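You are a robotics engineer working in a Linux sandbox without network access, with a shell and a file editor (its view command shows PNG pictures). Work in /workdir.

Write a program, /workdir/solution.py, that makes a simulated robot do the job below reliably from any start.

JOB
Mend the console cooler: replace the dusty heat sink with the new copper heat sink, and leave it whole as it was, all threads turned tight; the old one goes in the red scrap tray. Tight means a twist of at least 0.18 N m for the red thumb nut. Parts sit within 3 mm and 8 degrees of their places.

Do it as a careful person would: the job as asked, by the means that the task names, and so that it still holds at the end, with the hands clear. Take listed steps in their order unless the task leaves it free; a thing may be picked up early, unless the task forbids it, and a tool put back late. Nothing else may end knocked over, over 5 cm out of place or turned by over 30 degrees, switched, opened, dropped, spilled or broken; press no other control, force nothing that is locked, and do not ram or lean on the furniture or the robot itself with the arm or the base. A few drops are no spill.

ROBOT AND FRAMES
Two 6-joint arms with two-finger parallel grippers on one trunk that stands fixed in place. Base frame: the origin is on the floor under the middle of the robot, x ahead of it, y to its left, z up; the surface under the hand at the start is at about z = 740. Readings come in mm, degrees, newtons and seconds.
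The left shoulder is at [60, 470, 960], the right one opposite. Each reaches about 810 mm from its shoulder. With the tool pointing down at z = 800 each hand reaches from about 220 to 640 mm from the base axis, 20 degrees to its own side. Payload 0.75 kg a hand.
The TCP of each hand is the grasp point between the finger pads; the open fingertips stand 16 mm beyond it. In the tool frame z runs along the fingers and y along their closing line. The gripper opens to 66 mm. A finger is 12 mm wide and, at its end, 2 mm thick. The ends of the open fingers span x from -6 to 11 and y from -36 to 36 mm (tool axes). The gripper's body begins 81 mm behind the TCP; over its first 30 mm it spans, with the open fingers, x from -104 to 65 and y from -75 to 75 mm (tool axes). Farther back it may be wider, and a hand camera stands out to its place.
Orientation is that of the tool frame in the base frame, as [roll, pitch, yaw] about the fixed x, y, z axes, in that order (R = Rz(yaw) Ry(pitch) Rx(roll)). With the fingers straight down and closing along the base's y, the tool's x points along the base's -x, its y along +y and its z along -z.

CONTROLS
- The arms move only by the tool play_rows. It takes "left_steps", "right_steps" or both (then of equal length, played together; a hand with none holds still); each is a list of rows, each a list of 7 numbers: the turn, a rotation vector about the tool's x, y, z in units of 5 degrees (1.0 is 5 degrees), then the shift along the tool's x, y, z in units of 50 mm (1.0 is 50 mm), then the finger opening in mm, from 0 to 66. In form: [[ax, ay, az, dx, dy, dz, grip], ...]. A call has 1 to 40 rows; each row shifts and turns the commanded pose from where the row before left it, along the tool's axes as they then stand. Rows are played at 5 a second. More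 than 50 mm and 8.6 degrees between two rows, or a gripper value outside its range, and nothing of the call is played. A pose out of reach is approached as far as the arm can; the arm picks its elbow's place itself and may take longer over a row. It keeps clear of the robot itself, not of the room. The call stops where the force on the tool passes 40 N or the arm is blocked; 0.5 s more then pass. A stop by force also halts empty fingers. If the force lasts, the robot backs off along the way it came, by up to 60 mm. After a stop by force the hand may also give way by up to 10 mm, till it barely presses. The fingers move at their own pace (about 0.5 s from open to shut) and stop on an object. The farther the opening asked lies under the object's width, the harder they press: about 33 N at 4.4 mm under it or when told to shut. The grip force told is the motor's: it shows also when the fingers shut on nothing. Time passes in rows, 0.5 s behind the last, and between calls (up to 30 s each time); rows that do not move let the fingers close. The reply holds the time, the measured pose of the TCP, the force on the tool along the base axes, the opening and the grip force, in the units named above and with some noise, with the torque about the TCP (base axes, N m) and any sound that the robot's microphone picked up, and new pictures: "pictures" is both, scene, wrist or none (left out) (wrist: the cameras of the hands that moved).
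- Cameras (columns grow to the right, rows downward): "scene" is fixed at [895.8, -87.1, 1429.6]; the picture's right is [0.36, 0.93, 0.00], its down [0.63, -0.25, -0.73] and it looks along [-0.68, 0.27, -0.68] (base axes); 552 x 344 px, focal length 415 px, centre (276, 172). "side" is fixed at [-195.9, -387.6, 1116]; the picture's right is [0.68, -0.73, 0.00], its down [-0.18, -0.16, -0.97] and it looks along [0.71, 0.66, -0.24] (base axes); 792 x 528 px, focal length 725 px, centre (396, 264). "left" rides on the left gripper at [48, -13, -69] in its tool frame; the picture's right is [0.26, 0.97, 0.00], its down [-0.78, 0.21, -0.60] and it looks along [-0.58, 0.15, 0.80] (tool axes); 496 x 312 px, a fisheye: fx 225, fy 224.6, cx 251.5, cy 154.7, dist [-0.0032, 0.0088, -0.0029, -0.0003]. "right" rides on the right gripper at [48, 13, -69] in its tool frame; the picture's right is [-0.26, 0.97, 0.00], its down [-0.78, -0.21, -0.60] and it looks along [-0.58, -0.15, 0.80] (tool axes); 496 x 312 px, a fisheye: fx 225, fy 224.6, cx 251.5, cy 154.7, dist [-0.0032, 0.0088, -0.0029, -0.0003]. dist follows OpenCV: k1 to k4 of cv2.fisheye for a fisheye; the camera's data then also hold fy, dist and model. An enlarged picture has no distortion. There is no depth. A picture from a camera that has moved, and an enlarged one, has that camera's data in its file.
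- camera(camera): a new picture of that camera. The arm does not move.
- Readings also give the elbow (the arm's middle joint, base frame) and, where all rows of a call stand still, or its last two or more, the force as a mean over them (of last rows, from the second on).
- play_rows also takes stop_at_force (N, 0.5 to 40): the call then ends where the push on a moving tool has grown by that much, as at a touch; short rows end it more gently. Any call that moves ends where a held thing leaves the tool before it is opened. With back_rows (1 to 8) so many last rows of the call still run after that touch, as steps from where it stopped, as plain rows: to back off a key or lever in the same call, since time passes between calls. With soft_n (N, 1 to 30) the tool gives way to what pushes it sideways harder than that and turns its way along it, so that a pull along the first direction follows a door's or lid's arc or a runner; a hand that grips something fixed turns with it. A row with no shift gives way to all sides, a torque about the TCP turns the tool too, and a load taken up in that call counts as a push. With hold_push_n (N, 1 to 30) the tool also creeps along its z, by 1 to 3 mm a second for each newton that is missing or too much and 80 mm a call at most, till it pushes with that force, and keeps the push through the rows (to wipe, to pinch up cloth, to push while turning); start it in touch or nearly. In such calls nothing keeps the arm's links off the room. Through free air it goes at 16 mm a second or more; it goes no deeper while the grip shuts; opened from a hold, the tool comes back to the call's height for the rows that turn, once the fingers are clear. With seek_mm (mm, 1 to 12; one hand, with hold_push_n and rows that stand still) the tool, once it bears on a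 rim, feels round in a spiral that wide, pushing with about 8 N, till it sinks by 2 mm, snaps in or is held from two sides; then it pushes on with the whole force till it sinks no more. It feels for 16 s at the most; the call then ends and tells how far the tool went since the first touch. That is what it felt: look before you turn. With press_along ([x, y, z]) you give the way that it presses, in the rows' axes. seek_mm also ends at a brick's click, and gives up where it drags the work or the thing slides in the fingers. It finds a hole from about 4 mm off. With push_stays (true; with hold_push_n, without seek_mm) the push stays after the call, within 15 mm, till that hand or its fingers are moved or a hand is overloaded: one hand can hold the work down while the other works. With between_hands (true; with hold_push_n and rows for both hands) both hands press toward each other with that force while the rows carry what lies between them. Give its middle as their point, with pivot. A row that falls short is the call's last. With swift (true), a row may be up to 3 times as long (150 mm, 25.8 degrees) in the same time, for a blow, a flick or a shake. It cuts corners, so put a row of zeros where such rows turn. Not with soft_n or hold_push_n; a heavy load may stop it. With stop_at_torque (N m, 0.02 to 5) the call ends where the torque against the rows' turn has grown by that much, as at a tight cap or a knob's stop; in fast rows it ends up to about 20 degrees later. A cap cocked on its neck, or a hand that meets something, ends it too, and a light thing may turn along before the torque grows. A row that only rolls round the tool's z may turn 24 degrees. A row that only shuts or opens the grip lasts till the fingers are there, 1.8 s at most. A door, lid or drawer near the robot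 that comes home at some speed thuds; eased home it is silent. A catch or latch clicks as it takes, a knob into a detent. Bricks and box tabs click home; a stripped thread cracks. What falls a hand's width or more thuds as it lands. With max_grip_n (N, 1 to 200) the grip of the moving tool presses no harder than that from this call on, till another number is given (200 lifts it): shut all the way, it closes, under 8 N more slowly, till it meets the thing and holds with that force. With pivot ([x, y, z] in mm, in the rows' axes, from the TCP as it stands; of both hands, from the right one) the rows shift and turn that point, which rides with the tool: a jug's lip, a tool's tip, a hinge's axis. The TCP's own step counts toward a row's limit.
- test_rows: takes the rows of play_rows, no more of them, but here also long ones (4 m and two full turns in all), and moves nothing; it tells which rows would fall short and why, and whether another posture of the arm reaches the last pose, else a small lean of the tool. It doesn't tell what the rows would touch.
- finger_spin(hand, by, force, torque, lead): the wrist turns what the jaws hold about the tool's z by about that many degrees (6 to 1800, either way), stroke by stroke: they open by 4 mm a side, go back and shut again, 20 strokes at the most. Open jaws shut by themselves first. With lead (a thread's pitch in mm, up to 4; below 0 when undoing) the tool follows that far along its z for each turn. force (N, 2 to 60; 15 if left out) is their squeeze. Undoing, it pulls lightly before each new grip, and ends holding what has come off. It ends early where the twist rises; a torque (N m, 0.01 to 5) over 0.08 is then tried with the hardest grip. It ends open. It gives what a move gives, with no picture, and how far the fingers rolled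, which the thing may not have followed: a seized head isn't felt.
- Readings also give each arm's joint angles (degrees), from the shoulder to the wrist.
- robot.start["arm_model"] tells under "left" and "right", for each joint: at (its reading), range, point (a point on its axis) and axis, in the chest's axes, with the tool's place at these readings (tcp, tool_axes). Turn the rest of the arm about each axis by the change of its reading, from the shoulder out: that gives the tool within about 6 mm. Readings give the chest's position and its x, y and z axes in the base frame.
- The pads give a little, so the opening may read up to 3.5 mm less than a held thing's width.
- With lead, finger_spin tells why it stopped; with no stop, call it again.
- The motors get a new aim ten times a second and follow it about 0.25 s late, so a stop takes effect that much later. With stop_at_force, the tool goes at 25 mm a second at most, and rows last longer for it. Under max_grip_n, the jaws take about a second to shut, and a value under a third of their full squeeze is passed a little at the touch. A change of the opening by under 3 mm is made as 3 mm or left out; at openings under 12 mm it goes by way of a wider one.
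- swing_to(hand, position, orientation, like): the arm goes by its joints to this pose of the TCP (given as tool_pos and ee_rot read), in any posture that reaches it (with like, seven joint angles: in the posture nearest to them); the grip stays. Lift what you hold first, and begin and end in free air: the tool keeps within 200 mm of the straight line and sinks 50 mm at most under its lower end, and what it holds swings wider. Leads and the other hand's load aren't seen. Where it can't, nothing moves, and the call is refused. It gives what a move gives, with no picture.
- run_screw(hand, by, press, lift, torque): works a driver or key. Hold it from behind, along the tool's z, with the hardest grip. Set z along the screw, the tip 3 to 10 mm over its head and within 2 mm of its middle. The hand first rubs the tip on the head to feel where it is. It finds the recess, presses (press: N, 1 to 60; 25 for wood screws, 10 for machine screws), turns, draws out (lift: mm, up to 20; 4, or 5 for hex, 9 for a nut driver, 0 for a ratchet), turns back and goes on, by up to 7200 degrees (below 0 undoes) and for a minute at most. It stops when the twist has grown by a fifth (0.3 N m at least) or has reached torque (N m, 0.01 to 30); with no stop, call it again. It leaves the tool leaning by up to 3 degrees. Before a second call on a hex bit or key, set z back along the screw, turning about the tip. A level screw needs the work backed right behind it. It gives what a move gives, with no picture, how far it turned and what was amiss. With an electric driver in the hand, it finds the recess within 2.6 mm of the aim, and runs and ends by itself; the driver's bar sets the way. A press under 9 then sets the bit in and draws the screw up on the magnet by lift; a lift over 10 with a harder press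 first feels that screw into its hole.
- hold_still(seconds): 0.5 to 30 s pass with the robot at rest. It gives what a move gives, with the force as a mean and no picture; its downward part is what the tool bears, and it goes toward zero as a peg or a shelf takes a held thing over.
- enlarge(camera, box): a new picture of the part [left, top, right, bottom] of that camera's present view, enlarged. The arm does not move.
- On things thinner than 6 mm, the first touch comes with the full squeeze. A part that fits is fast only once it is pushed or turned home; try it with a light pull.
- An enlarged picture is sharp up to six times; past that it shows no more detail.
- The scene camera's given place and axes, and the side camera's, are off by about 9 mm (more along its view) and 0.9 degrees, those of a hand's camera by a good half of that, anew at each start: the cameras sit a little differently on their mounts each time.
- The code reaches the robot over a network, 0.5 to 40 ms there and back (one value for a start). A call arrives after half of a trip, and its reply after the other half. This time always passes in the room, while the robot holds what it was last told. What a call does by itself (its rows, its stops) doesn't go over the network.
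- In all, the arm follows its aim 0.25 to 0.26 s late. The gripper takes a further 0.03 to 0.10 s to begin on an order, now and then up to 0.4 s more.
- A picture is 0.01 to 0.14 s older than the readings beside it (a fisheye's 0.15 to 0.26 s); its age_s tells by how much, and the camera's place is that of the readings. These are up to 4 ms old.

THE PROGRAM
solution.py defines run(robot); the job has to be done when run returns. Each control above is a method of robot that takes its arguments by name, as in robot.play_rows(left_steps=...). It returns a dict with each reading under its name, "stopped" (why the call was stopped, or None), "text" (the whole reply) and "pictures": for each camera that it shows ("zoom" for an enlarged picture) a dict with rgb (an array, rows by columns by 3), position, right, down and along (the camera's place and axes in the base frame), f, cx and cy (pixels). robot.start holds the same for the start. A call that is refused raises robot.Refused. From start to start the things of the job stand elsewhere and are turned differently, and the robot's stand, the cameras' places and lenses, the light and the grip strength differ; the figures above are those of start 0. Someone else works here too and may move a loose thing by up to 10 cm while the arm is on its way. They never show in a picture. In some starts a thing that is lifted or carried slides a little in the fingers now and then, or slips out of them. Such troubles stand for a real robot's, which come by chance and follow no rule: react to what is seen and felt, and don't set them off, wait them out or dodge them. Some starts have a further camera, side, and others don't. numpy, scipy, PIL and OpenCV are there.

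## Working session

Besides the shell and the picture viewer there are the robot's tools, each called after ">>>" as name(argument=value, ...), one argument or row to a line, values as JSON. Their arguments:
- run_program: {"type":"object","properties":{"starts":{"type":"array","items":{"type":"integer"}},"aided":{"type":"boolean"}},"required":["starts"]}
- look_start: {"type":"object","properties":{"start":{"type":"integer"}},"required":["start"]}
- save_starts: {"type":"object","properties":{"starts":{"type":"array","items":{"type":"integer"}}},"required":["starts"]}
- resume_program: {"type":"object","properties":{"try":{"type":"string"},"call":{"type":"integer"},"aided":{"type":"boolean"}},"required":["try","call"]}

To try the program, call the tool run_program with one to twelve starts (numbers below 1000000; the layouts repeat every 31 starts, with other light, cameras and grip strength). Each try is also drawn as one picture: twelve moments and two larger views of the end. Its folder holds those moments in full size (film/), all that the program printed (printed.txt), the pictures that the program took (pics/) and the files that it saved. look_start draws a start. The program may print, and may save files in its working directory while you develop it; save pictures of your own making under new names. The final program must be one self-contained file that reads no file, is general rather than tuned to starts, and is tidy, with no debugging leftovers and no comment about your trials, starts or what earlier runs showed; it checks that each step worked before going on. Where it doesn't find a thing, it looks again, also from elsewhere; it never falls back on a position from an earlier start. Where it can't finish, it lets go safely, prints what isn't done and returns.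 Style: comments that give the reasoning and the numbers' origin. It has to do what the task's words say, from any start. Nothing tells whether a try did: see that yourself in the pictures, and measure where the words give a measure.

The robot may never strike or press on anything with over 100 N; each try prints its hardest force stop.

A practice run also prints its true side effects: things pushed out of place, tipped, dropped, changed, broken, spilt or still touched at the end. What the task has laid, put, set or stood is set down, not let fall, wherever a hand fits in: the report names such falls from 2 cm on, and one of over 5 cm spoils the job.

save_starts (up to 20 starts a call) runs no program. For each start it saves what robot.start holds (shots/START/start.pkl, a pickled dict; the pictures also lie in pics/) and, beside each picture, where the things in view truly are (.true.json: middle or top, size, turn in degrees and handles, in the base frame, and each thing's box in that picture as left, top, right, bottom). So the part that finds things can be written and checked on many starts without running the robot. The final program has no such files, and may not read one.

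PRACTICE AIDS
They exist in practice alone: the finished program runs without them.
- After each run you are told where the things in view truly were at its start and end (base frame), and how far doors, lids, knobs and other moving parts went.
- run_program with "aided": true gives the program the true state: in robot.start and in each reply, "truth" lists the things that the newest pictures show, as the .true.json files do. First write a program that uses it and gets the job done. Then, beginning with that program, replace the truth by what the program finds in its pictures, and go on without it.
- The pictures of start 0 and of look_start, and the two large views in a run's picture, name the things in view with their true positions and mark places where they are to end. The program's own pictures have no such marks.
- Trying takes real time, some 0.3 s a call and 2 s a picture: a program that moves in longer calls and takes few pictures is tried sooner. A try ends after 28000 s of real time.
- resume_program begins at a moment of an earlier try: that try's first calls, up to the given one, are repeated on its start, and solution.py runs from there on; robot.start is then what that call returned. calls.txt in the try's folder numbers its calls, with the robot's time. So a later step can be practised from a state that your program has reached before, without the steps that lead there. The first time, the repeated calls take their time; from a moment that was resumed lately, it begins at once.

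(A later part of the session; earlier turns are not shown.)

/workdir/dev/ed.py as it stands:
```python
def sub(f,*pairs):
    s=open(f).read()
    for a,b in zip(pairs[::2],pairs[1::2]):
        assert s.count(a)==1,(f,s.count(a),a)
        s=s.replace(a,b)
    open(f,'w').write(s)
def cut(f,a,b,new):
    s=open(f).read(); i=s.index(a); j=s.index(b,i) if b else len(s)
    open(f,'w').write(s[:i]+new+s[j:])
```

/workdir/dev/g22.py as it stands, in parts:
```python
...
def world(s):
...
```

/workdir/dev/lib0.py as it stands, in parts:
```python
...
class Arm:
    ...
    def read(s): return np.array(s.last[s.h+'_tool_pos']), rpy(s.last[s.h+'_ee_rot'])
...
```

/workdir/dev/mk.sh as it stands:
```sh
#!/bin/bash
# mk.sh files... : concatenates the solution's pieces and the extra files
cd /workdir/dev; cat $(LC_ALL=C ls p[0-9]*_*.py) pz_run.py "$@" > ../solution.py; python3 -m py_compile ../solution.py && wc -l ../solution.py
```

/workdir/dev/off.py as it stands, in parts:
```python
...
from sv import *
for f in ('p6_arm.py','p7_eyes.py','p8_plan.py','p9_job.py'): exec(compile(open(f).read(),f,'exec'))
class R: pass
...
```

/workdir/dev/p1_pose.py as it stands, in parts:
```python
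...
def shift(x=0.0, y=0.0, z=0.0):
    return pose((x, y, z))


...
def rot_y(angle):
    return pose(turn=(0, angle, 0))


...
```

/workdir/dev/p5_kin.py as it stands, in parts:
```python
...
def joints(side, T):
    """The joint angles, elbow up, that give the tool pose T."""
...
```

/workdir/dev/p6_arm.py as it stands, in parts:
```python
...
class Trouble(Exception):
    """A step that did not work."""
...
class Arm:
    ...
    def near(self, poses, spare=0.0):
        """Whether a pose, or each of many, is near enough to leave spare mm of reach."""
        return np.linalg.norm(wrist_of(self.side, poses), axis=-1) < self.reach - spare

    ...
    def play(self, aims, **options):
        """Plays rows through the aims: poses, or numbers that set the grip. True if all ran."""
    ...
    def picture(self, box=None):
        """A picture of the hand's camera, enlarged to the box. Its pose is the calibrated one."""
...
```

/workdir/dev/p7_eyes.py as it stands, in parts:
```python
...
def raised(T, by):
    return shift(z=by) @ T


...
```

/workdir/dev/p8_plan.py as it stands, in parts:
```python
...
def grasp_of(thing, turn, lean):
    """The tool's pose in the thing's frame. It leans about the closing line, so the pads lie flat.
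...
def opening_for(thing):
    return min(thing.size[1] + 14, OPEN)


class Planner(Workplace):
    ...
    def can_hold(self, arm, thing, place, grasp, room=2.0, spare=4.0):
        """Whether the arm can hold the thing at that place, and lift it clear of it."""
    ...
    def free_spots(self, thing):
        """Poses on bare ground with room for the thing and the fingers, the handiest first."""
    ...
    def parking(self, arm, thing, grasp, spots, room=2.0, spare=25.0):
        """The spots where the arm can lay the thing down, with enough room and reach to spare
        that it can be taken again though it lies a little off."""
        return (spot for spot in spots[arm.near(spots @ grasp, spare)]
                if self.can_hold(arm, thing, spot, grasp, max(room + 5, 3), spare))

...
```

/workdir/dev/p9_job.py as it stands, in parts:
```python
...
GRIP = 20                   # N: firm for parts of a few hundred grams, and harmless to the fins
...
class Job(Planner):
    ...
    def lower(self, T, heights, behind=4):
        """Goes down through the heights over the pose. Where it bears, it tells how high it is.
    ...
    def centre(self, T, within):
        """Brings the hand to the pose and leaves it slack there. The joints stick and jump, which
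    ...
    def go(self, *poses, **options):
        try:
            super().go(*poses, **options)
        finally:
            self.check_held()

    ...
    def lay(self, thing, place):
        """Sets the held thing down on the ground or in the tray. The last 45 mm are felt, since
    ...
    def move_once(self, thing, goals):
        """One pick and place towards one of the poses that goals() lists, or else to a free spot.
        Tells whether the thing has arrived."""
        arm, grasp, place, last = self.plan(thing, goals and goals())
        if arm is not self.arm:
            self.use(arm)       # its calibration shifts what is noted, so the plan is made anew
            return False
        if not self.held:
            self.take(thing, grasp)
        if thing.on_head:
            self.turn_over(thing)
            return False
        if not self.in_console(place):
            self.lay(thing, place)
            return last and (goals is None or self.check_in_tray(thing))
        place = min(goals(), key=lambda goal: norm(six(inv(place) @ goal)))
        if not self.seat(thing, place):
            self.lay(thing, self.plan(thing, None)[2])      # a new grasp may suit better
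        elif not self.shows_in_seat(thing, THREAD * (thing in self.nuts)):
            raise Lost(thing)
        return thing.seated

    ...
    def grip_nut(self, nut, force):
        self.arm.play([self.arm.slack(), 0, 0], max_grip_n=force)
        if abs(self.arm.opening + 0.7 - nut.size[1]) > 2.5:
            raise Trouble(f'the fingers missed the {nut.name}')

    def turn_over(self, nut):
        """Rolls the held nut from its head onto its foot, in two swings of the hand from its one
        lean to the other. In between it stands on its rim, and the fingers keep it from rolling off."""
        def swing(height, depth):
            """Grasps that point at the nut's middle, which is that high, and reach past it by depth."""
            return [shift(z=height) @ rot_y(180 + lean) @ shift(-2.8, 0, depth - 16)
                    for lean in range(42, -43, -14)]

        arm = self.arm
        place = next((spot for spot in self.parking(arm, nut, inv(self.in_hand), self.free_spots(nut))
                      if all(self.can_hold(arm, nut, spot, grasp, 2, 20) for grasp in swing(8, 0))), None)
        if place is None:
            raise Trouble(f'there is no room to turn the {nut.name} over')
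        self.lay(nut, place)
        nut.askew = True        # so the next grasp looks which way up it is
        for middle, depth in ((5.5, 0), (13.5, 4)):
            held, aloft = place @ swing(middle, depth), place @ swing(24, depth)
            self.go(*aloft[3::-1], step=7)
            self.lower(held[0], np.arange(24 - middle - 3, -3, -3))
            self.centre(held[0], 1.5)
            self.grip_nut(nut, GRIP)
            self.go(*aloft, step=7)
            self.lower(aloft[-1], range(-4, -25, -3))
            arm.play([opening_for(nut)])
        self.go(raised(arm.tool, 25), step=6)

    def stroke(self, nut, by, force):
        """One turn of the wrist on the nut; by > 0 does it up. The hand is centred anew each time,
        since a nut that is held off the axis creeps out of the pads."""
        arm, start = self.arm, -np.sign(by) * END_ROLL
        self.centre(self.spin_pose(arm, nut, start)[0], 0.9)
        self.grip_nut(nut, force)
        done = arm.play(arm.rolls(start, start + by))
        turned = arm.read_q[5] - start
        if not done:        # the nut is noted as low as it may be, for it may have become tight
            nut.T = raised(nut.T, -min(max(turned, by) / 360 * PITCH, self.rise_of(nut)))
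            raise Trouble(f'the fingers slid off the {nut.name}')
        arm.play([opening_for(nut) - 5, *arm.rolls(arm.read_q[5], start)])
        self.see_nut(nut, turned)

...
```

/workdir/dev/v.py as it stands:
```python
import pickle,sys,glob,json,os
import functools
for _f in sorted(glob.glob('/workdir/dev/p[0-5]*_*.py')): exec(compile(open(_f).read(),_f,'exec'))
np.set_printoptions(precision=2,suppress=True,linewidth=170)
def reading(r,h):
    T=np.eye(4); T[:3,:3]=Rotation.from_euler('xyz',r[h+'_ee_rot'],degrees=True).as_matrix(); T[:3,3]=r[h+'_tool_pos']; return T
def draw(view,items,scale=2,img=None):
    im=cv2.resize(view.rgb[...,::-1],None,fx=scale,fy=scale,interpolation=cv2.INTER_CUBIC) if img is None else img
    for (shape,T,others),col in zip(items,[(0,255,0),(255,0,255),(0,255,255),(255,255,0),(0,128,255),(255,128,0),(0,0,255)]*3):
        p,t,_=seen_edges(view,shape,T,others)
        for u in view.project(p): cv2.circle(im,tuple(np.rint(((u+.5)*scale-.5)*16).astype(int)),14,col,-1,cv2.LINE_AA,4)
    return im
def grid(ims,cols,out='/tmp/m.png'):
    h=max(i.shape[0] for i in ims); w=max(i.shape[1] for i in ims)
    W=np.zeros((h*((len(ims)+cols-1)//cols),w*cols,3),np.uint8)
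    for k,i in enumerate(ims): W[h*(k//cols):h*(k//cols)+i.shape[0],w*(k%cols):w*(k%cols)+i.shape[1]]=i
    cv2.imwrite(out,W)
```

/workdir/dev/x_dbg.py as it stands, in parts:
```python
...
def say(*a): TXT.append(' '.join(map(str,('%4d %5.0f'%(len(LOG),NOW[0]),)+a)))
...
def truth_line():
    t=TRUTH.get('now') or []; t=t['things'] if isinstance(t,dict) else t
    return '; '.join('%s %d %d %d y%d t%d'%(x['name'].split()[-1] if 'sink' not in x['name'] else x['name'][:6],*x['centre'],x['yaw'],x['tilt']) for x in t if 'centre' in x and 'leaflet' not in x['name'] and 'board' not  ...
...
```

```bash
cd /workdir/runs; for s in 372 374 378 383; do echo == $s; awk '/on_head/{f=1} f' 053_start$s/log.txt | grep -v "lift miss" | sed 's/console [^|]*bar [^;]*;//' | cut -c1-210; done
```

```text
== 372
 139   227 on_head False
 139   227 TURN OVER
 144   239   held p30 first thumb nut 0.59 189 moved [ 0.2  0.   0.6 -0.1  0.1 -0. ]
 150   246   lower None 37:37.0(0.8,0.1)4 29:28.5(0.6,0.6)4 21:21.2(0.8,-0.9)4 13:13.4(0.4,0.4)4 5:4.5(0.0,0.6)4
 154   249   lower -1.3 2:1.4(0.2,-0.1)3 -1:-0.4(-0.3,-1.8)6 -4:-1.3(0.7,-1.6)14 -7:-1.2(1.2,-1.7)-2
 164   262   lower None 15.5:15.3(-0.6,-0.3)4 12.5:12.9(0.6,0.1)4 9.5:9.4(1.4,0.8)4 6.5:5.5(0.4,-0.0)2 3.5:2.9(1.7,1.1)4 0.5:-0.6(-1.8,-0.8)2 -2.5:-2.4(-2.2,-1.2)11
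 168   266   grip 26.5 19.3 [0.9, 1.4, 0.2] [407.1 493.3 756.5]
 174   276   lower -9.5 -4:-4.9(-0.4,-0.6)3 -7:-7.9(-0.6,-0.5)4 -10:-8.6(-0.3,-0.7)9 -13:-9.5(-0.2,-0.7)16 -16:-9.4(-0.3,-0.9)0
 180   285   lower None 7.5:7.7(-0.2,-1.0)4 4.5:3.7(0.8,0.7)3 1.5:0.4(-0.5,0.6)3 -1.5:-2.1(0.2,0.6)4
 183   288   grip 26.5 18.6 [-1.6, -1.2, 0.8] [408.1 490.7 761.2]
 191   300   lower -15.0 -4:-4.4(0.4,-0.5)3 -7:-7.7(-0.2,-0.1)3 -10:-10.7(-0.0,0.2)4 -13:-13.3(2.0,-0.8)7 -16:-14.6(2.3,-1.4)8 -19:-15.0(2.5,-1.3)16 -22:-14.8(2.3,-1.4)2
 195   303 TURNED  nut 407 480 747 y103 t180; nut 377 54 846 y-86 t0; dusty  374 102 787 y-86 t0; tray 416 306 766 y-91 t0
 195   303   plan first thumb nut left lean 0 [317. 337. 752.] 89 True
 199   312   fit p32 first thumb nut 0.51 216 moved [ 1.6  0.2 -0.5  2.5  0.7  0.6]
 202   314   fit p33 first thumb nut 0.51 213 moved [ 0.2  0.6 -0.5  0.3  0.2  0. ]
 206   318   lower None 2:2.1(-0.1,0.5)3 0:-0.2(-0.8,-0.4)3
 208   320   grip 26.2 17.9 [1.6, -0.4, -0.2] [407.1 480.  757.6]
 212   324 on_head True
 212   324 TURN OVER
 216   329   held p34 first thumb nut 0.52 171 moved [ 0.  -2.3 -1.6 -0.  -0.1  0. ]
 222   336   lower None 37:36.8(0.4,-1.0)4 29:29.5(0.5,0.3)3 21:21.1(0.4,0.4)3 13:13.2(-0.0,-0.6)4 5:4.6(0.2,-1.0)3
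 227   341   lower -4.3 2:1.9(-0.1,0.1)4 -1:-0.5(0.7,0.9)4 -4:-3.7(0.6,-0.2)3 -7:-4.3(1.7,0.2)9 -10:-4.2(1.6,0.2)-2
 237   355   lower None 15.5:14.8(0.4,0.0)3 12.5:12.1(0.7,-0.2)4 9.5:8.2(0.1,-0.8)3 6.5:5.6(-0.1,-0.7)3 3.5:2.2(0.4,0.9)4 0.5:-1.0(0.7,0.3)3 -2.5:-2.5(-0.0,0.2)7
 240   358   grip 26.5 18.9 [-3.2, -0.3, -0.3] [405.1 493.  756.1]
 246   368   lower -11.0 -4:-4.9(-0.0,-0.5)3 -7:-7.3(-0.9,-0.5)4 -10:-10.6(-0.1,-0.8)5 -13:-11.0(0.2,-1.0)12 -16:-11.0(0.1,-1.0)1
 252   377   lower None 7.5:8.4(0.1,-0.5)2 4.5:4.4(0.9,-0.2)4 1.5:0.9(0.4,0.4)3 -1.5:-1.1(1.2,0.4)3
 256   381   grip 26.5 19.1 [1.5, 0.1, -0.6] [407.2 490.8 760.4]
 263   391   lower -13.8 -4:-4.4(-0.0,-0.5)4 -7:-7.9(0.4,-0.6)3 -10:-11.4(0.2,0.1)2 -13:-13.2(0.0,0.2)4 -16:-13.8(0.7,0.2)14 -19:-13.7(0.7,0.3)1
 267   395 TURNED  nut 406 480 747 y-105 t0; nut 377 54 846 y-86 t0; dusty  374 102 787 y-86 t0; tray 416 306 766 y-91 t0
 267   395   plan first thumb nut left lean 0 [317. 337. 752.] -91 True
 271   404   fit p36 first thumb nut 0.57 214 moved [-0.5  0.8  4.5 -0.1  0.7 -0.2]
 274   406   fit p37 first thumb nut 0.61 214 moved [-0.   0.3  0.1  0.   0.   0. ]
 278   410   lower None 2:1.8(-0.4,0.7)2 0:-1.0(-0.6,0.8)4
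 280   413   grip 26.2 18.8 [0.7, -0.7, -0.4] [406.5 480.5 759.6]
 284   417 on_head False
 288   425   held p38 first thumb nut 0.61 173 moved [-0.  -1.7 -0.3  0.3  0.  -0. ]
 294   432   lower None 37:36.6(-0.0,0.3)3 29:29.5(0.8,-0.8)4 21:21.8(1.0,-0.9)4 13:13.4(0.3,-0.2)3 5:5.1(0.9,-0.6)4
 298   436   lower -1.0 2:2.9(-0.2,0.0)3 -1:0.1(1.5,-0.2)3 -4:-1.0(1.5,-0.3)12 -7:-0.8(1.1,0.4)-6
== 374
 156   240 on_head False
 156   240 TURN OVER
 161   256   held p31 first thumb nut 0.62 184 moved [-1.  -0.5 -2.7 -0.1  0.2  0. ]
 167   263   lower None 37:37.3(0.2,0.3)3 29:29.7(-0.2,-0.5)4 21:21.0(0.7,-0.5)4 13:13.7(0.9,-0.5)4 5:5.8(0.9,-0.5)3
 171   267   lower -1.8 2:2.5(0.6,0.8)3 -1:-0.3(2.0,0.1)4 -4:-1.8(3.1,-0.0)9 -7:-1.7(3.1,-0.1)0
 181   279   lower None 15.5:15.4(1.5,-1.0)3 12.5:11.8(0.3,-0.1)4 9.5:8.5(-1.0,-0.3)4 6.5:5.7(0.6,-0.6)3 3.5:2.0(-0.9,0.1)4 0.5:-2.0(-1.7,-0.4)3 -2.5:-2.8(1.9,0.1)4
 184   282   grip 26.8 18.7 [-3.5, -1.2, -0.1] [482.7 430.3 757.2]
 190   292   lower -10.7 -4:-3.6(0.1,0.9)3 -7:-6.8(0.4,0.3)4 -10:-9.8(-0.0,0.3)6 -13:-10.7(-0.0,-1.1)11 -16:-10.6(-0.0,-1.2)0
 196   300   lower None 7.5:7.2(2.3,0.3)3 4.5:3.6(-0.2,-0.9)3 1.5:0.4(-1.8,0.5)2 -1.5:-2.7(0.7,-0.3)4
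 199   303   grip 26.5 19.3 [-1.6, -0.3, 0.4] [481.2 426.4 759.2]
 207   314   lower -16.7 -4:-3.8(0.5,-0.3)5 -7:-7.2(0.6,0.7)3 -10:-10.0(0.4,0.7)3 -13:-12.5(1.2,0.1)5 -16:-16.3(0.4,0.6)3 -19:-16.7(0.6,0.6)8 -22:-16.6(0.5,0.6)-1
 211   318 TURNED  nut 481 417 749 y73 t174; nut 358 -50 846 y-91 t0; dusty  360 -2 787 y-91 t0; tray 455 241 766 y-96 t0
 211   318   plan first thumb nut left lean 0 [476. 353. 740.] 86 True
 215   325   fit p33 first thumb nut 0.53 216 moved [ 1.9  4.8 -1.8  2.2 -0.2 -0.3]
 218   328   fit p34 first thumb nut 0.55 215 moved [ 0.   0.1 -0.4  0.4  0.  -0. ]
 222   331   lower None 2:2.2(0.9,-0.3)3 0:0.4(1.0,1.0)4
 224   334   grip 26.5 18.9 [2.6, -1.2, 0.6] [480.9 420.3 756.6]
 228   337 on_head True
 228   337 TURN OVER
 232   347   held p35 first thumb nut 0.60 179 moved [ 0.2 -0.3 -1.9  0.1 -0.1  0. ]
 238   354   lower None 37:36.9(-0.6,-1.0)3 29:29.1(-0.7,0.9)3 21:21.3(-0.8,0.4)4 13:13.6(-0.6,0.5)3 5:4.6(-1.0,0.4)3
 244   360   lower -5.5 2:1.9(-0.8,0.7)3 -1:-0.3(-0.6,0.4)3 -4:-3.0(1.1,0.6)4 -7:-5.6(0.8,0.8)9 -10:-5.5(1.0,0.8)10
 254   374   lower None 15.5:15.4(1.1,1.1)4 12.5:10.9(-0.4,0.1)4 9.5:9.1(0.0,0.2)4 6.5:5.9(1.1,0.0)4 3.5:3.1(0.3,0.4)4 0.5:0.2(1.0,-0.5)4 -2.5:-3.3(0.4,0.0)5
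 257   377   grip 26.5 18.7 [-1.1, -1.0, -0.2] [481.1 429.5 754.8]
 264   386   lower -13.1 -4:-5.2(0.7,-1.1)4 -7:-10.0(-1.1,0.5)2 -10:-11.2(-0.3,0.7)2 -13:-11.5(0.2,0.5)9 -16:-13.1(0.6,-1.1)14 -19:-13.0(0.5,-1.2)2
 270   394   lower None 7.5:6.7(0.3,0.0)3 4.5:3.8(-0.5,0.1)4 1.5:2.3(0.2,-0.0)4 -1.5:-1.9(-0.0,-0.1)4
 272   397   grip 26.5 19.3 [4.6, 0.4, 0.2] [480.8 426.4 758.5]
 280   408   lower -15.9 -4:-5.6(-1.1,0.2)3 -7:-7.6(-2.6,0.3)3 -10:-11.4(-0.1,0.3)4 -13:-13.7(-0.8,1.1)4 -16:-15.6(-1.3,0.8)5 -19:-15.9(-0.9,0.7)12 -22:-15.8(-1.0,0.7)0
 284   411 TURNED  nut 480 416 747 y-78 t0; nut 358 -50 846 y-91 t0; dusty  360 -2 787 y-91 t0; tray 455 241 766 y-96 t0
 284   411   plan first thumb nut left lean 0 [476. 353. 740.] 86 True
 288   420   fit p37 first thumb nut 0.62 215 moved [-0.6  1.6  3.7 -0.6  0.6  0.1]
 291   422   fit p38 first thumb nut 0.62 215 moved [-0.3  0.4  0.7  0.   0.1 -0. ]
 295   426   lower None 2:1.6(-0.1,-0.4)3 0:-0.0(1.8,-0.1)4
 299   430   grip 26.3 18.8 [-1.1, -0.6, -0.5] [479.4 417.  760.3]
 303   434 on_head False
 307   438   held p39 first thumb nut 0.80 173 moved [ 0.1 -0.7 -1.7 -0.3  0.1  0. ]
 313   444   lower None 37:37.3(-0.3,0.5)4 29:28.0(-0.8,-0.0)3 21:20.8(0.2,0.1)4 13:13.7(-0.6,-0.0)4 5:4.3(-0.3,1.1)3
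 317   448   lower -1.4 2:1.2(-0.4,-0.6)4 -1:-1.2(0.4,0.6)4 -4:-1.4(1.5,-0.0)8 -7:-1.3(1.3,0.1)-3
== 378
 134   206 on_head False
 134   206 TURN OVER
 138   216   held p25 first thumb nut 0.65 178 moved [-1.1 -0.3 -1.2 -0.   0.   0.1]
 144   223   lower None 37:36.7(1.2,-0.0)3 29:28.9(1.4,-0.4)4 21:21.4(0.4,-0.7)4 13:12.8(1.0,0.7)4 5:6.2(0.9,0.0)3
 148   227   lower -2.1 2:2.4(0.8,-0.7)3 -1:-0.6(1.6,0.7)4 -4:-2.1(1.8,0.5)13 -7:-2.0(1.9,0.5)1
 158   244   lower None 15.5:13.7(0.3,0.7)3 12.5:10.9(-0.4,-0.2)3 9.5:7.7(-0.6,0.6)4 6.5:5.0(1.0,0.3)5 3.5:3.6(0.2,0.5)4 0.5:-1.2(-0.2,0.5)5 -2.5:-3.3(0.2,-0.1)4
 162   248   grip 26.5 19.5 [-0.7, 0.5, 0.6] [ 376.5 -547.2  756.3]
 169   259   lower -13.9 -4:-4.8(0.3,-1.2)4 -7:-7.1(0.3,-1.5)4 -10:-10.4(0.7,-1.0)3 -13:-13.1(0.6,-0.5)4 -16:-13.9(0.4,-0.2)10 -19:-13.7(0.4,-0.1)0
 175   269   lower None 7.5:7.7(1.6,0.9)4 4.5:3.1(-0.3,0.5)3 1.5:0.2(-0.7,0.7)3 -1.5:-2.4(1.7,0.7)4
 179   272   grip 26.9 19.0 [-3.5, -1.5, -0.1] [ 375.1 -550.6  761.1]
 188   285   lower -19.2 -4:-4.9(0.6,-0.2)3 -7:-8.3(-0.2,0.4)3 -10:-11.2(-0.4,-1.1)4 -13:-14.8(-0.5,0.3)5 -16:-17.3(0.4,-0.3)5 -19:-18.6(0.5,-0.5)6 -22:-19.2(0.5,-0.7)11
 192   289 TURNED  nut 382 -558 748 y112 t180; nut 319 -192 846 y-142 t0; dusty  357 -163 787 y-142 t0
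 192   289   plan first thumb nut right lean 6 [ 364. -550.  740.] -77 True
 196   299   fit p27 first thumb nut 0.61 214 moved [ 0.5  0.3 -1.4  1.6  0.2  0.4]
 199   301   fit p28 first thumb nut 0.56 212 moved [ 0.5 -0.2 -0.8  0.   0.   0. ]
 203   305   lower None 2:1.8(0.1,0.7)2 0:-1.1(-0.6,0.5)2
 205   308   grip 26.9 18.9 [0.4, -0.1, 0.9] [ 377.4 -561.   755. ]
 209   312 on_head True
 209   312 TURN OVER
 213   318   held p29 first thumb nut 0.60 180 moved [-0.7 -0.9 -0.1  0.   0.1  0. ]
 219   325   lower None 37:36.2(0.9,0.1)4 29:29.0(-0.3,0.0)4 21:21.3(-0.4,-0.0)3 13:13.1(-1.2,-0.4)4 5:4.8(0.2,-0.4)3
 225   331   lower -6.6 2:1.7(0.3,0.2)3 -1:-1.5(-1.8,0.6)3 -4:-4.1(-1.3,0.1)3 -7:-5.5(-1.4,0.0)6 -10:-6.6(-0.9,-0.1)18
 235   347   lower None 15.5:15.3(-0.6,0.5)3 12.5:11.5(-0.6,-0.1)5 9.5:8.4(-0.3,0.0)3 6.5:5.9(-2.1,-0.2)3 3.5:2.3(-0.7,0.3)5 0.5:-1.1(-0.4,0.2)3 -2.5:-3.5(-0.9,0.0)8
 238   350   grip 26.9 19.2 [0.8, 0.7, 0.5] [ 376.  -549.3  755. ]
 246   363   lower -16.3 -4:-3.6(-1.5,0.4)4 -7:-7.0(0.6,-1.4)4 -10:-11.1(-0.6,-0.1)2 -13:-14.2(0.3,-0.4)4 -16:-14.8(0.4,-1.2)6 -19:-16.3(1.5,-1.3)12 -22:-15.8(1.0,-1.5)1
 252   372   lower None 7.5:7.4(0.2,0.3)2 4.5:4.3(-1.1,0.1)3 1.5:1.4(0.5,0.6)4 -1.5:-2.3(-1.0,0.7)4
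 257   377   grip 26.9 19.4 [5.1, 1.0, 0.0] [ 376.  -551.1  760.4]
 266   390   lower -18.3 -4:-4.4(-0.1,0.3)3 -7:-7.8(-1.3,0.6)3 -10:-10.6(0.4,-0.6)4 -13:-13.2(0.2,-0.7)4 -16:-16.2(-0.0,-0.7)5 -19:-17.1(0.7,-0.9)9 -22:-18.3(1.3,-1.8)14
 270   393 TURNED  nut 382 -559 747 y-110 t0; nut 319 -192 846 y-142 t0; dusty  357 -163 787 y-142 t0
 270   393   plan first thumb nut right lean 9 [ 413. -426.  740.] -32 True
 275   406   fit p31 first thumb nut 0.64 214 moved [-0.9 -2.1  3.9  4.5  0.5 -0. ]
 278   409   fit p32 first thumb nut 0.59 211 moved [ 0.3  0.1  0.   0.   0.  -0. ]
 282   413   lower None 2:0.5(0.6,0.3)3 0:-1.1(-0.1,-0.3)3
 284   415   grip 26.5 19.0 [-1.2, -0.5, 0.0] [ 375.1 -563.3  757.2]
 288   419 on_head False
 292   429   held p33 first thumb nut 0.53 181 moved [-0.4  0.5 -0.1  0.  -0.  -0. ]
 298   436   lower None 37:36.7(0.0,0.1)3 29:28.5(0.4,0.3)3 21:20.7(1.0,-0.4)3 13:12.6(0.2,-0.4)4 5:4.0(0.1,0.4)3
 303   440   lower -4.6 2:1.7(0.2,0.6)3 -1:-3.1(-0.1,0.1)4 -4:-3.8(0.1,0.1)10 -7:-4.6(-0.1,-0.5)15 -10:-4.5(-0.1,-0.5)1
== 383
 163   266 on_head False
 163   266 TURN OVER
 167   275   held p37 first thumb nut 0.50 181 moved [ 0.5  0.2 -1.3 -0.2  0.  -0.1]
 173   282   lower None 37:37.2(-0.9,-0.7)3 29:29.4(-0.6,-0.4)3 21:21.8(-0.4,-0.3)2 13:13.1(-0.6,-0.6)4 5:5.1(-0.5,-0.5)3
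 177   286   lower 0.4 2:2.1(-0.2,0.4)4 -1:1.2(0.0,0.3)8 -4:0.4(0.2,0.3)14 -7:0.3(-0.1,0.2)-1
 188   301   lower 1.3 15.5:16.2(-0.6,-0.2)3 12.5:11.7(1.3,-1.2)1 9.5:8.1(-0.3,-0.3)3 6.5:6.5(1.6,-1.7)3 3.5:4.6(0.6,-2.8)5 0.5:3.0(-0.7,-2.7)6 -2.5:1.3(-1.1,-3.7)10
 199   310   grip 27.0 19.3 [-7.5, 5.0, 3.8] [407.7 178.2 769.2]
 207   324   lower -17.7 -4:-3.9(4.2,0.6)4 -7:-9.9(1.5,2.3)2 -10:-11.7(3.0,0.9)4 -13:-12.0(2.5,0.8)2 -16:-16.0(2.2,1.4)8 -19:-17.7(2.4,-0.2)12 -22:-17.5(6.1,3.2)-1
 213   334   lower None 7.5:6.5(0.7,1.6)3 4.5:1.7(1.6,0.8)2 1.5:-0.1(0.4,0.8)3 -1.5:-2.2(0.5,-0.0)5
 217   338   grip 26.4 18.8 [8.5, -5.9, 0.3] [403.5 177.3 771.9]
 226   352   lower -18.0 -4:-4.7(0.6,1.1)4 -7:-5.7(0.5,-1.5)5 -10:-9.9(3.0,1.9)3 -13:-12.9(1.8,-1.3)4 -16:-15.6(0.4,-0.7)4 -19:-18.0(0.4,-0.5)6 -22:-18.0(4.3,-2.7)11
 230   356 TURNED  nut 401 160 759 y6 t180; nut 365 -39 846 y-104 t0; dusty  377 7 787 y-104 t0; tray 461 262 766 y-96 t0
 230   356   plan first thumb nut left lean 0 [470. 160. 752.] 70 True
 234   363   fit p39 first thumb nut 0.50 216 moved [ 6.2 -7.9 -3.2  0.2 -0.3 -0. ]
 237   365   fit p40 first thumb nut 0.49 213 moved [ 0.3 -0.   0.1 -0.2 -0.1  0. ]
 241   369   lower None 2:2.4(-0.1,-0.9)3 0:1.1(-0.1,-1.2)6
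 243   372   grip 26.4 18.6 [-1.3, 0.5, -0.1] [397.6 164.3 770.6]
 247   376 on_head True
 247   376 TURN OVER
 251   385   held p41 first thumb nut 0.54 176 moved [-0.3 -0.3 -1.8 -0.2 -0.4 -0.1]
 257   392   lower None 37:36.6(-0.9,-0.4)2 29:28.6(-0.0,-0.8)3 21:21.9(1.0,-1.2)3 13:13.7(0.5,-0.9)4 5:5.9(0.1,-0.4)2
 262   397   lower -3.9 2:2.1(0.1,-0.3)3 -1:-2.4(-0.2,-0.2)3 -4:-3.5(-0.2,-0.4)9 -7:-3.9(-0.1,-0.5)17 -10:-3.9(-0.2,-0.6)2
 273   411   lower 0.0 15.5:14.9(-0.1,-0.8)4 12.5:11.4(1.2,-0.1)4 9.5:9.4(1.2,-0.1)4 6.5:6.0(0.3,-0.2)3 3.5:2.8(-1.3,-1.0)5 0.5:0.4(-0.2,0.5)6 -2.5:0.0(1.1,-0.4)11
 275   414   grip 26.4 19.8 [0.0, -0.2, 0.9] [346.2 253.6 768.4]
 280   422   lower -6.8 -4:-4.3(1.1,0.5)3 -7:-5.9(1.3,0.1)7 -10:-6.8(0.9,-0.2)12 -13:-6.8(0.8,-0.4)0
 286   432   lower None 7.5:7.3(-1.9,0.2)4 4.5:4.6(-2.3,0.3)2 1.5:1.6(0.8,-0.7)4 -1.5:-1.0(-0.0,-0.6)3
 288   434   grip 26.4 18.6 [-2.2, -0.4, -0.2] [342.  251.  772.6]
 294   444   lower -9.4 -4:-4.2(2.1,0.8)3 -7:-5.7(0.3,0.4)2 -10:-9.0(0.6,1.7)5 -13:-9.4(0.7,1.0)12 -16:-9.5(0.7,0.7)-1
 298   448 TURNED  nut 345 233 759 y-124 t0; nut 365 -39 846 y-104 t0; dusty  377 7 787 y-104 t0; tray 461 262 766 y-96 t0
 298   448   plan first thumb nut left lean 0 [470. 160. 752.] 70 True
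 302   457   fit p43 first thumb nut 0.61 213 moved [-3.1  1.3  4.6 -1.   0.7  0.1]
 305   459   fit p44 first thumb nut 0.52 213 moved [ 0.5 -0.2  0.2 -0.1  0.1  0. ]
 309   463   lower None 2:1.0(-1.2,0.9)3 0:0.5(0.9,-0.7)4
 311   465   grip 26.4 18.6 [0.0, -0.4, 0.3] [339.6 238.8 773.4]
 315   470 on_head False
 319   475   held p45 first thumb nut 0.66 176 moved [-0.1  0.8 -0.7 -0.   0.1 -0.1]
 325   481   lower None 37:36.2(-0.5,-0.3)3 29:28.0(-0.2,0.7)2 21:19.7(-0.8,-0.1)2 13:10.8(0.8,3.1)3 5:3.0(-2.7,-0.1)4
 328   484   lower 1.6 2:1.6(-0.2,1.0)2 -1:1.6(0.3,1.0)8 -4:1.6(0.2,0.9)0
```

```bash
cd /workdir/dev; cat > g37.py <<'E'
"is there room to turn a nut over?"
from g22 import *
def swing(height, depth, L): return [shift(z=height) @ rot_y(180 + lean) @ shift(-2.8, 0, depth - 16) for lean in np.linspace(L,-L,7)]
for s in map(int,sys.argv[1:] or range(31)):
    W=world(s); t0=time.time(); o=[]
    for t in (W.collar,W.dusty,W.bar,W.fan,*W.nuts):
        t.spot=next(W.parking(W.arm,t,grasp_of(t,0,0),W.free_spots(t)),None)
    n=W.nuts[0]; arm=W.arm
    for name,clear,L,room,spare in (('a',0,42,6,4),('b',1,42,6,20),('c',1,42,6,4),('d',1,39,6,4),('e',1,39,2,4)):
        if clear:
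            for t in W.things: t.spot=None
        t0=time.time(); spots=W.free_spots(n); G=swing(8,0,L)
        spots=spots[arm.near(spots@G[0],spare)&arm.near(spots@G[-1],spare)]
        p=next((spot for spot in spots if all(W.can_hold(arm,n,spot,g,room,spare) for g in (G[0],G[-1],*G[1:-1],grasp_of(n,0,0)))),None)
        o.append('%s:%s %.0fs'%(name,None if p is None else '%d,%d'%tuple(p[:2,3]),time.time()-t0))
    print(s,arm.side,*o,flush=True)
E
python3 g37.py 1 3 5 7 10 & python3 g37.py 15 17 25 30 11 6 8; wait
```

```text
15 left a:325,466 1s b:404,449 9s c:325,305 1s d:340,295 1s e:331,288 1s
1 right a:None 3s b:None 9s c:None 8s d:None 8s e:None 9s
17 right a:324,-693 4s b:None 11s c:341,-688 12s d:341,-688 12s e:347,-682 11s
3 right a:299,-584 1s b:None 18s c:301,-561 6s d:296,-555 7s e:312,-312 2s
5 right a:329,-714 5s b:None 14s c:329,-714 13s d:450,-279 4s e:461,-279 1s
25 right a:324,-694 8s b:None 16s c:324,-694 14s d:329,-688 14s e:294,-598 9s
7 right a:311,-652 3s b:351,-655 15s c:312,-459 1s d:312,-459 1s e:312,-459 1s
30 right a:335,-526 2s b:None 10s c:332,-475 2s d:343,-473 2s e:343,-473 2s
11 left a:413,434 0s b:348,247 1s c:356,238 1s d:355,230 1s e:346,223 1s
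6 right a:354,-515 2s b:388,-561 12s c:419,-364 2s d:466,-274 1s e:466,-274 1s
10 right a:274,-677 3s b:None 11s c:274,-677 11s d:274,-677 10s e:269,-671 11s
8 right a:322,-630 1s b:369,-661 16s c:387,-451 3s d:397,-428 2s e:396,-416 3s
```

```bash
cd /workdir/dev; cat > /tmp/e3.py <<'E'
exec(open('ed.py').read())
cut('p9_job.py','    def turn_over(self, nut):','    def stroke(self','''    def turn_over(self, nut):
        """Rolls the held nut from its head onto its foot, in two swings of the hand from its one
        lean to the other. In between it stands on its rim, and the fingers keep it from rolling off."""
        def swing(height, depth):
            """Grasps that point at the nut's middle, which is that high, and reach past it by depth."""
            return [shift(z=height) @ rot_y(180 + lean) @ shift(-2.8, 0, depth - 16)
                    for lean in range(42, -43, -14)]

        def suits(spot):
            return (all(self.can_hold(arm, nut, spot, grasp, 6) for grasp in (*grasps, inv(self.in_hand)))
                    and np.ptp([joints(arm.side, T)[5] for T in spot @ grasps]) < 180)

        arm, spots, grasps = self.arm, self.free_spots(nut), swing(8, 0)
        place = next(filter(suits, spots[arm.near(spots @ grasps[0]) & arm.near(spots @ grasps[-1])]), None)
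        if place is None:
            raise Trouble(f'there is no room to turn the {nut.name} over')
        self.lay(nut, raised(place, -3))        # on its head, it is seen that much too low
        nut.T, nut.askew = place, True          # so the next grasp looks which way up it is
        for middle, depth in ((5.5, 0), (13.5, 4)):
            down, aloft = place @ swing(middle, depth)[0], place @ swing(24, depth)
            self.go(*aloft[3::-1], step=7)
            self.lower(down, np.arange(21 - middle, -3, -3))
            self.centre(down, 1.5)
            self.grip_nut(nut, GRIP)
            self.go(*aloft, step=7)
            self.lower(aloft[-1], range(-4, -25, -3))
            arm.play([opening_for(nut)])
        self.go(raised(arm.tool, 25), step=6)

''')
E
python3 /tmp/e3.py; awk 'length>109{print FILENAME": "FNR}' p*.py; ./mk.sh x_dbg.py e9.py
```

```text
plot.py: 4
plot.py: 16
2110 ../solution.py
```

```bash
cd /workdir/dev; python3 - <<'E'
exec(open('ed.py').read())
sub('p9_job.py','        if thing.on_head:\n','        if thing.on_head and goals:\n')
E
cat > x_flip.py <<'E'

# ---- development only: the first nut is turned over on purpose ----
_to=Job.turn_over; _tk=Job.take; FLIPPED=[]
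def to_(W,n):
    say('TURN OVER')
    try: _to(W,n)
    finally: W.arm.picture((100,0,400,300)); say('TURNED',truth_line())
Job.turn_over=to_
def tk_(W,t,g):
    _tk(W,t,g)
    if t in W.nuts: say('on_head',t.on_head)
    if t is W.nuts[0] and W.bar.seated and W.copper.seated and not FLIPPED and round(W.console.T[0,3])%2: FLIPPED.append(1); t.on_head=True
Job.take=tk_
E
./mk.sh x_dbg.py x_flip.py e9.py
```

```text
2123 ../solution.py
```

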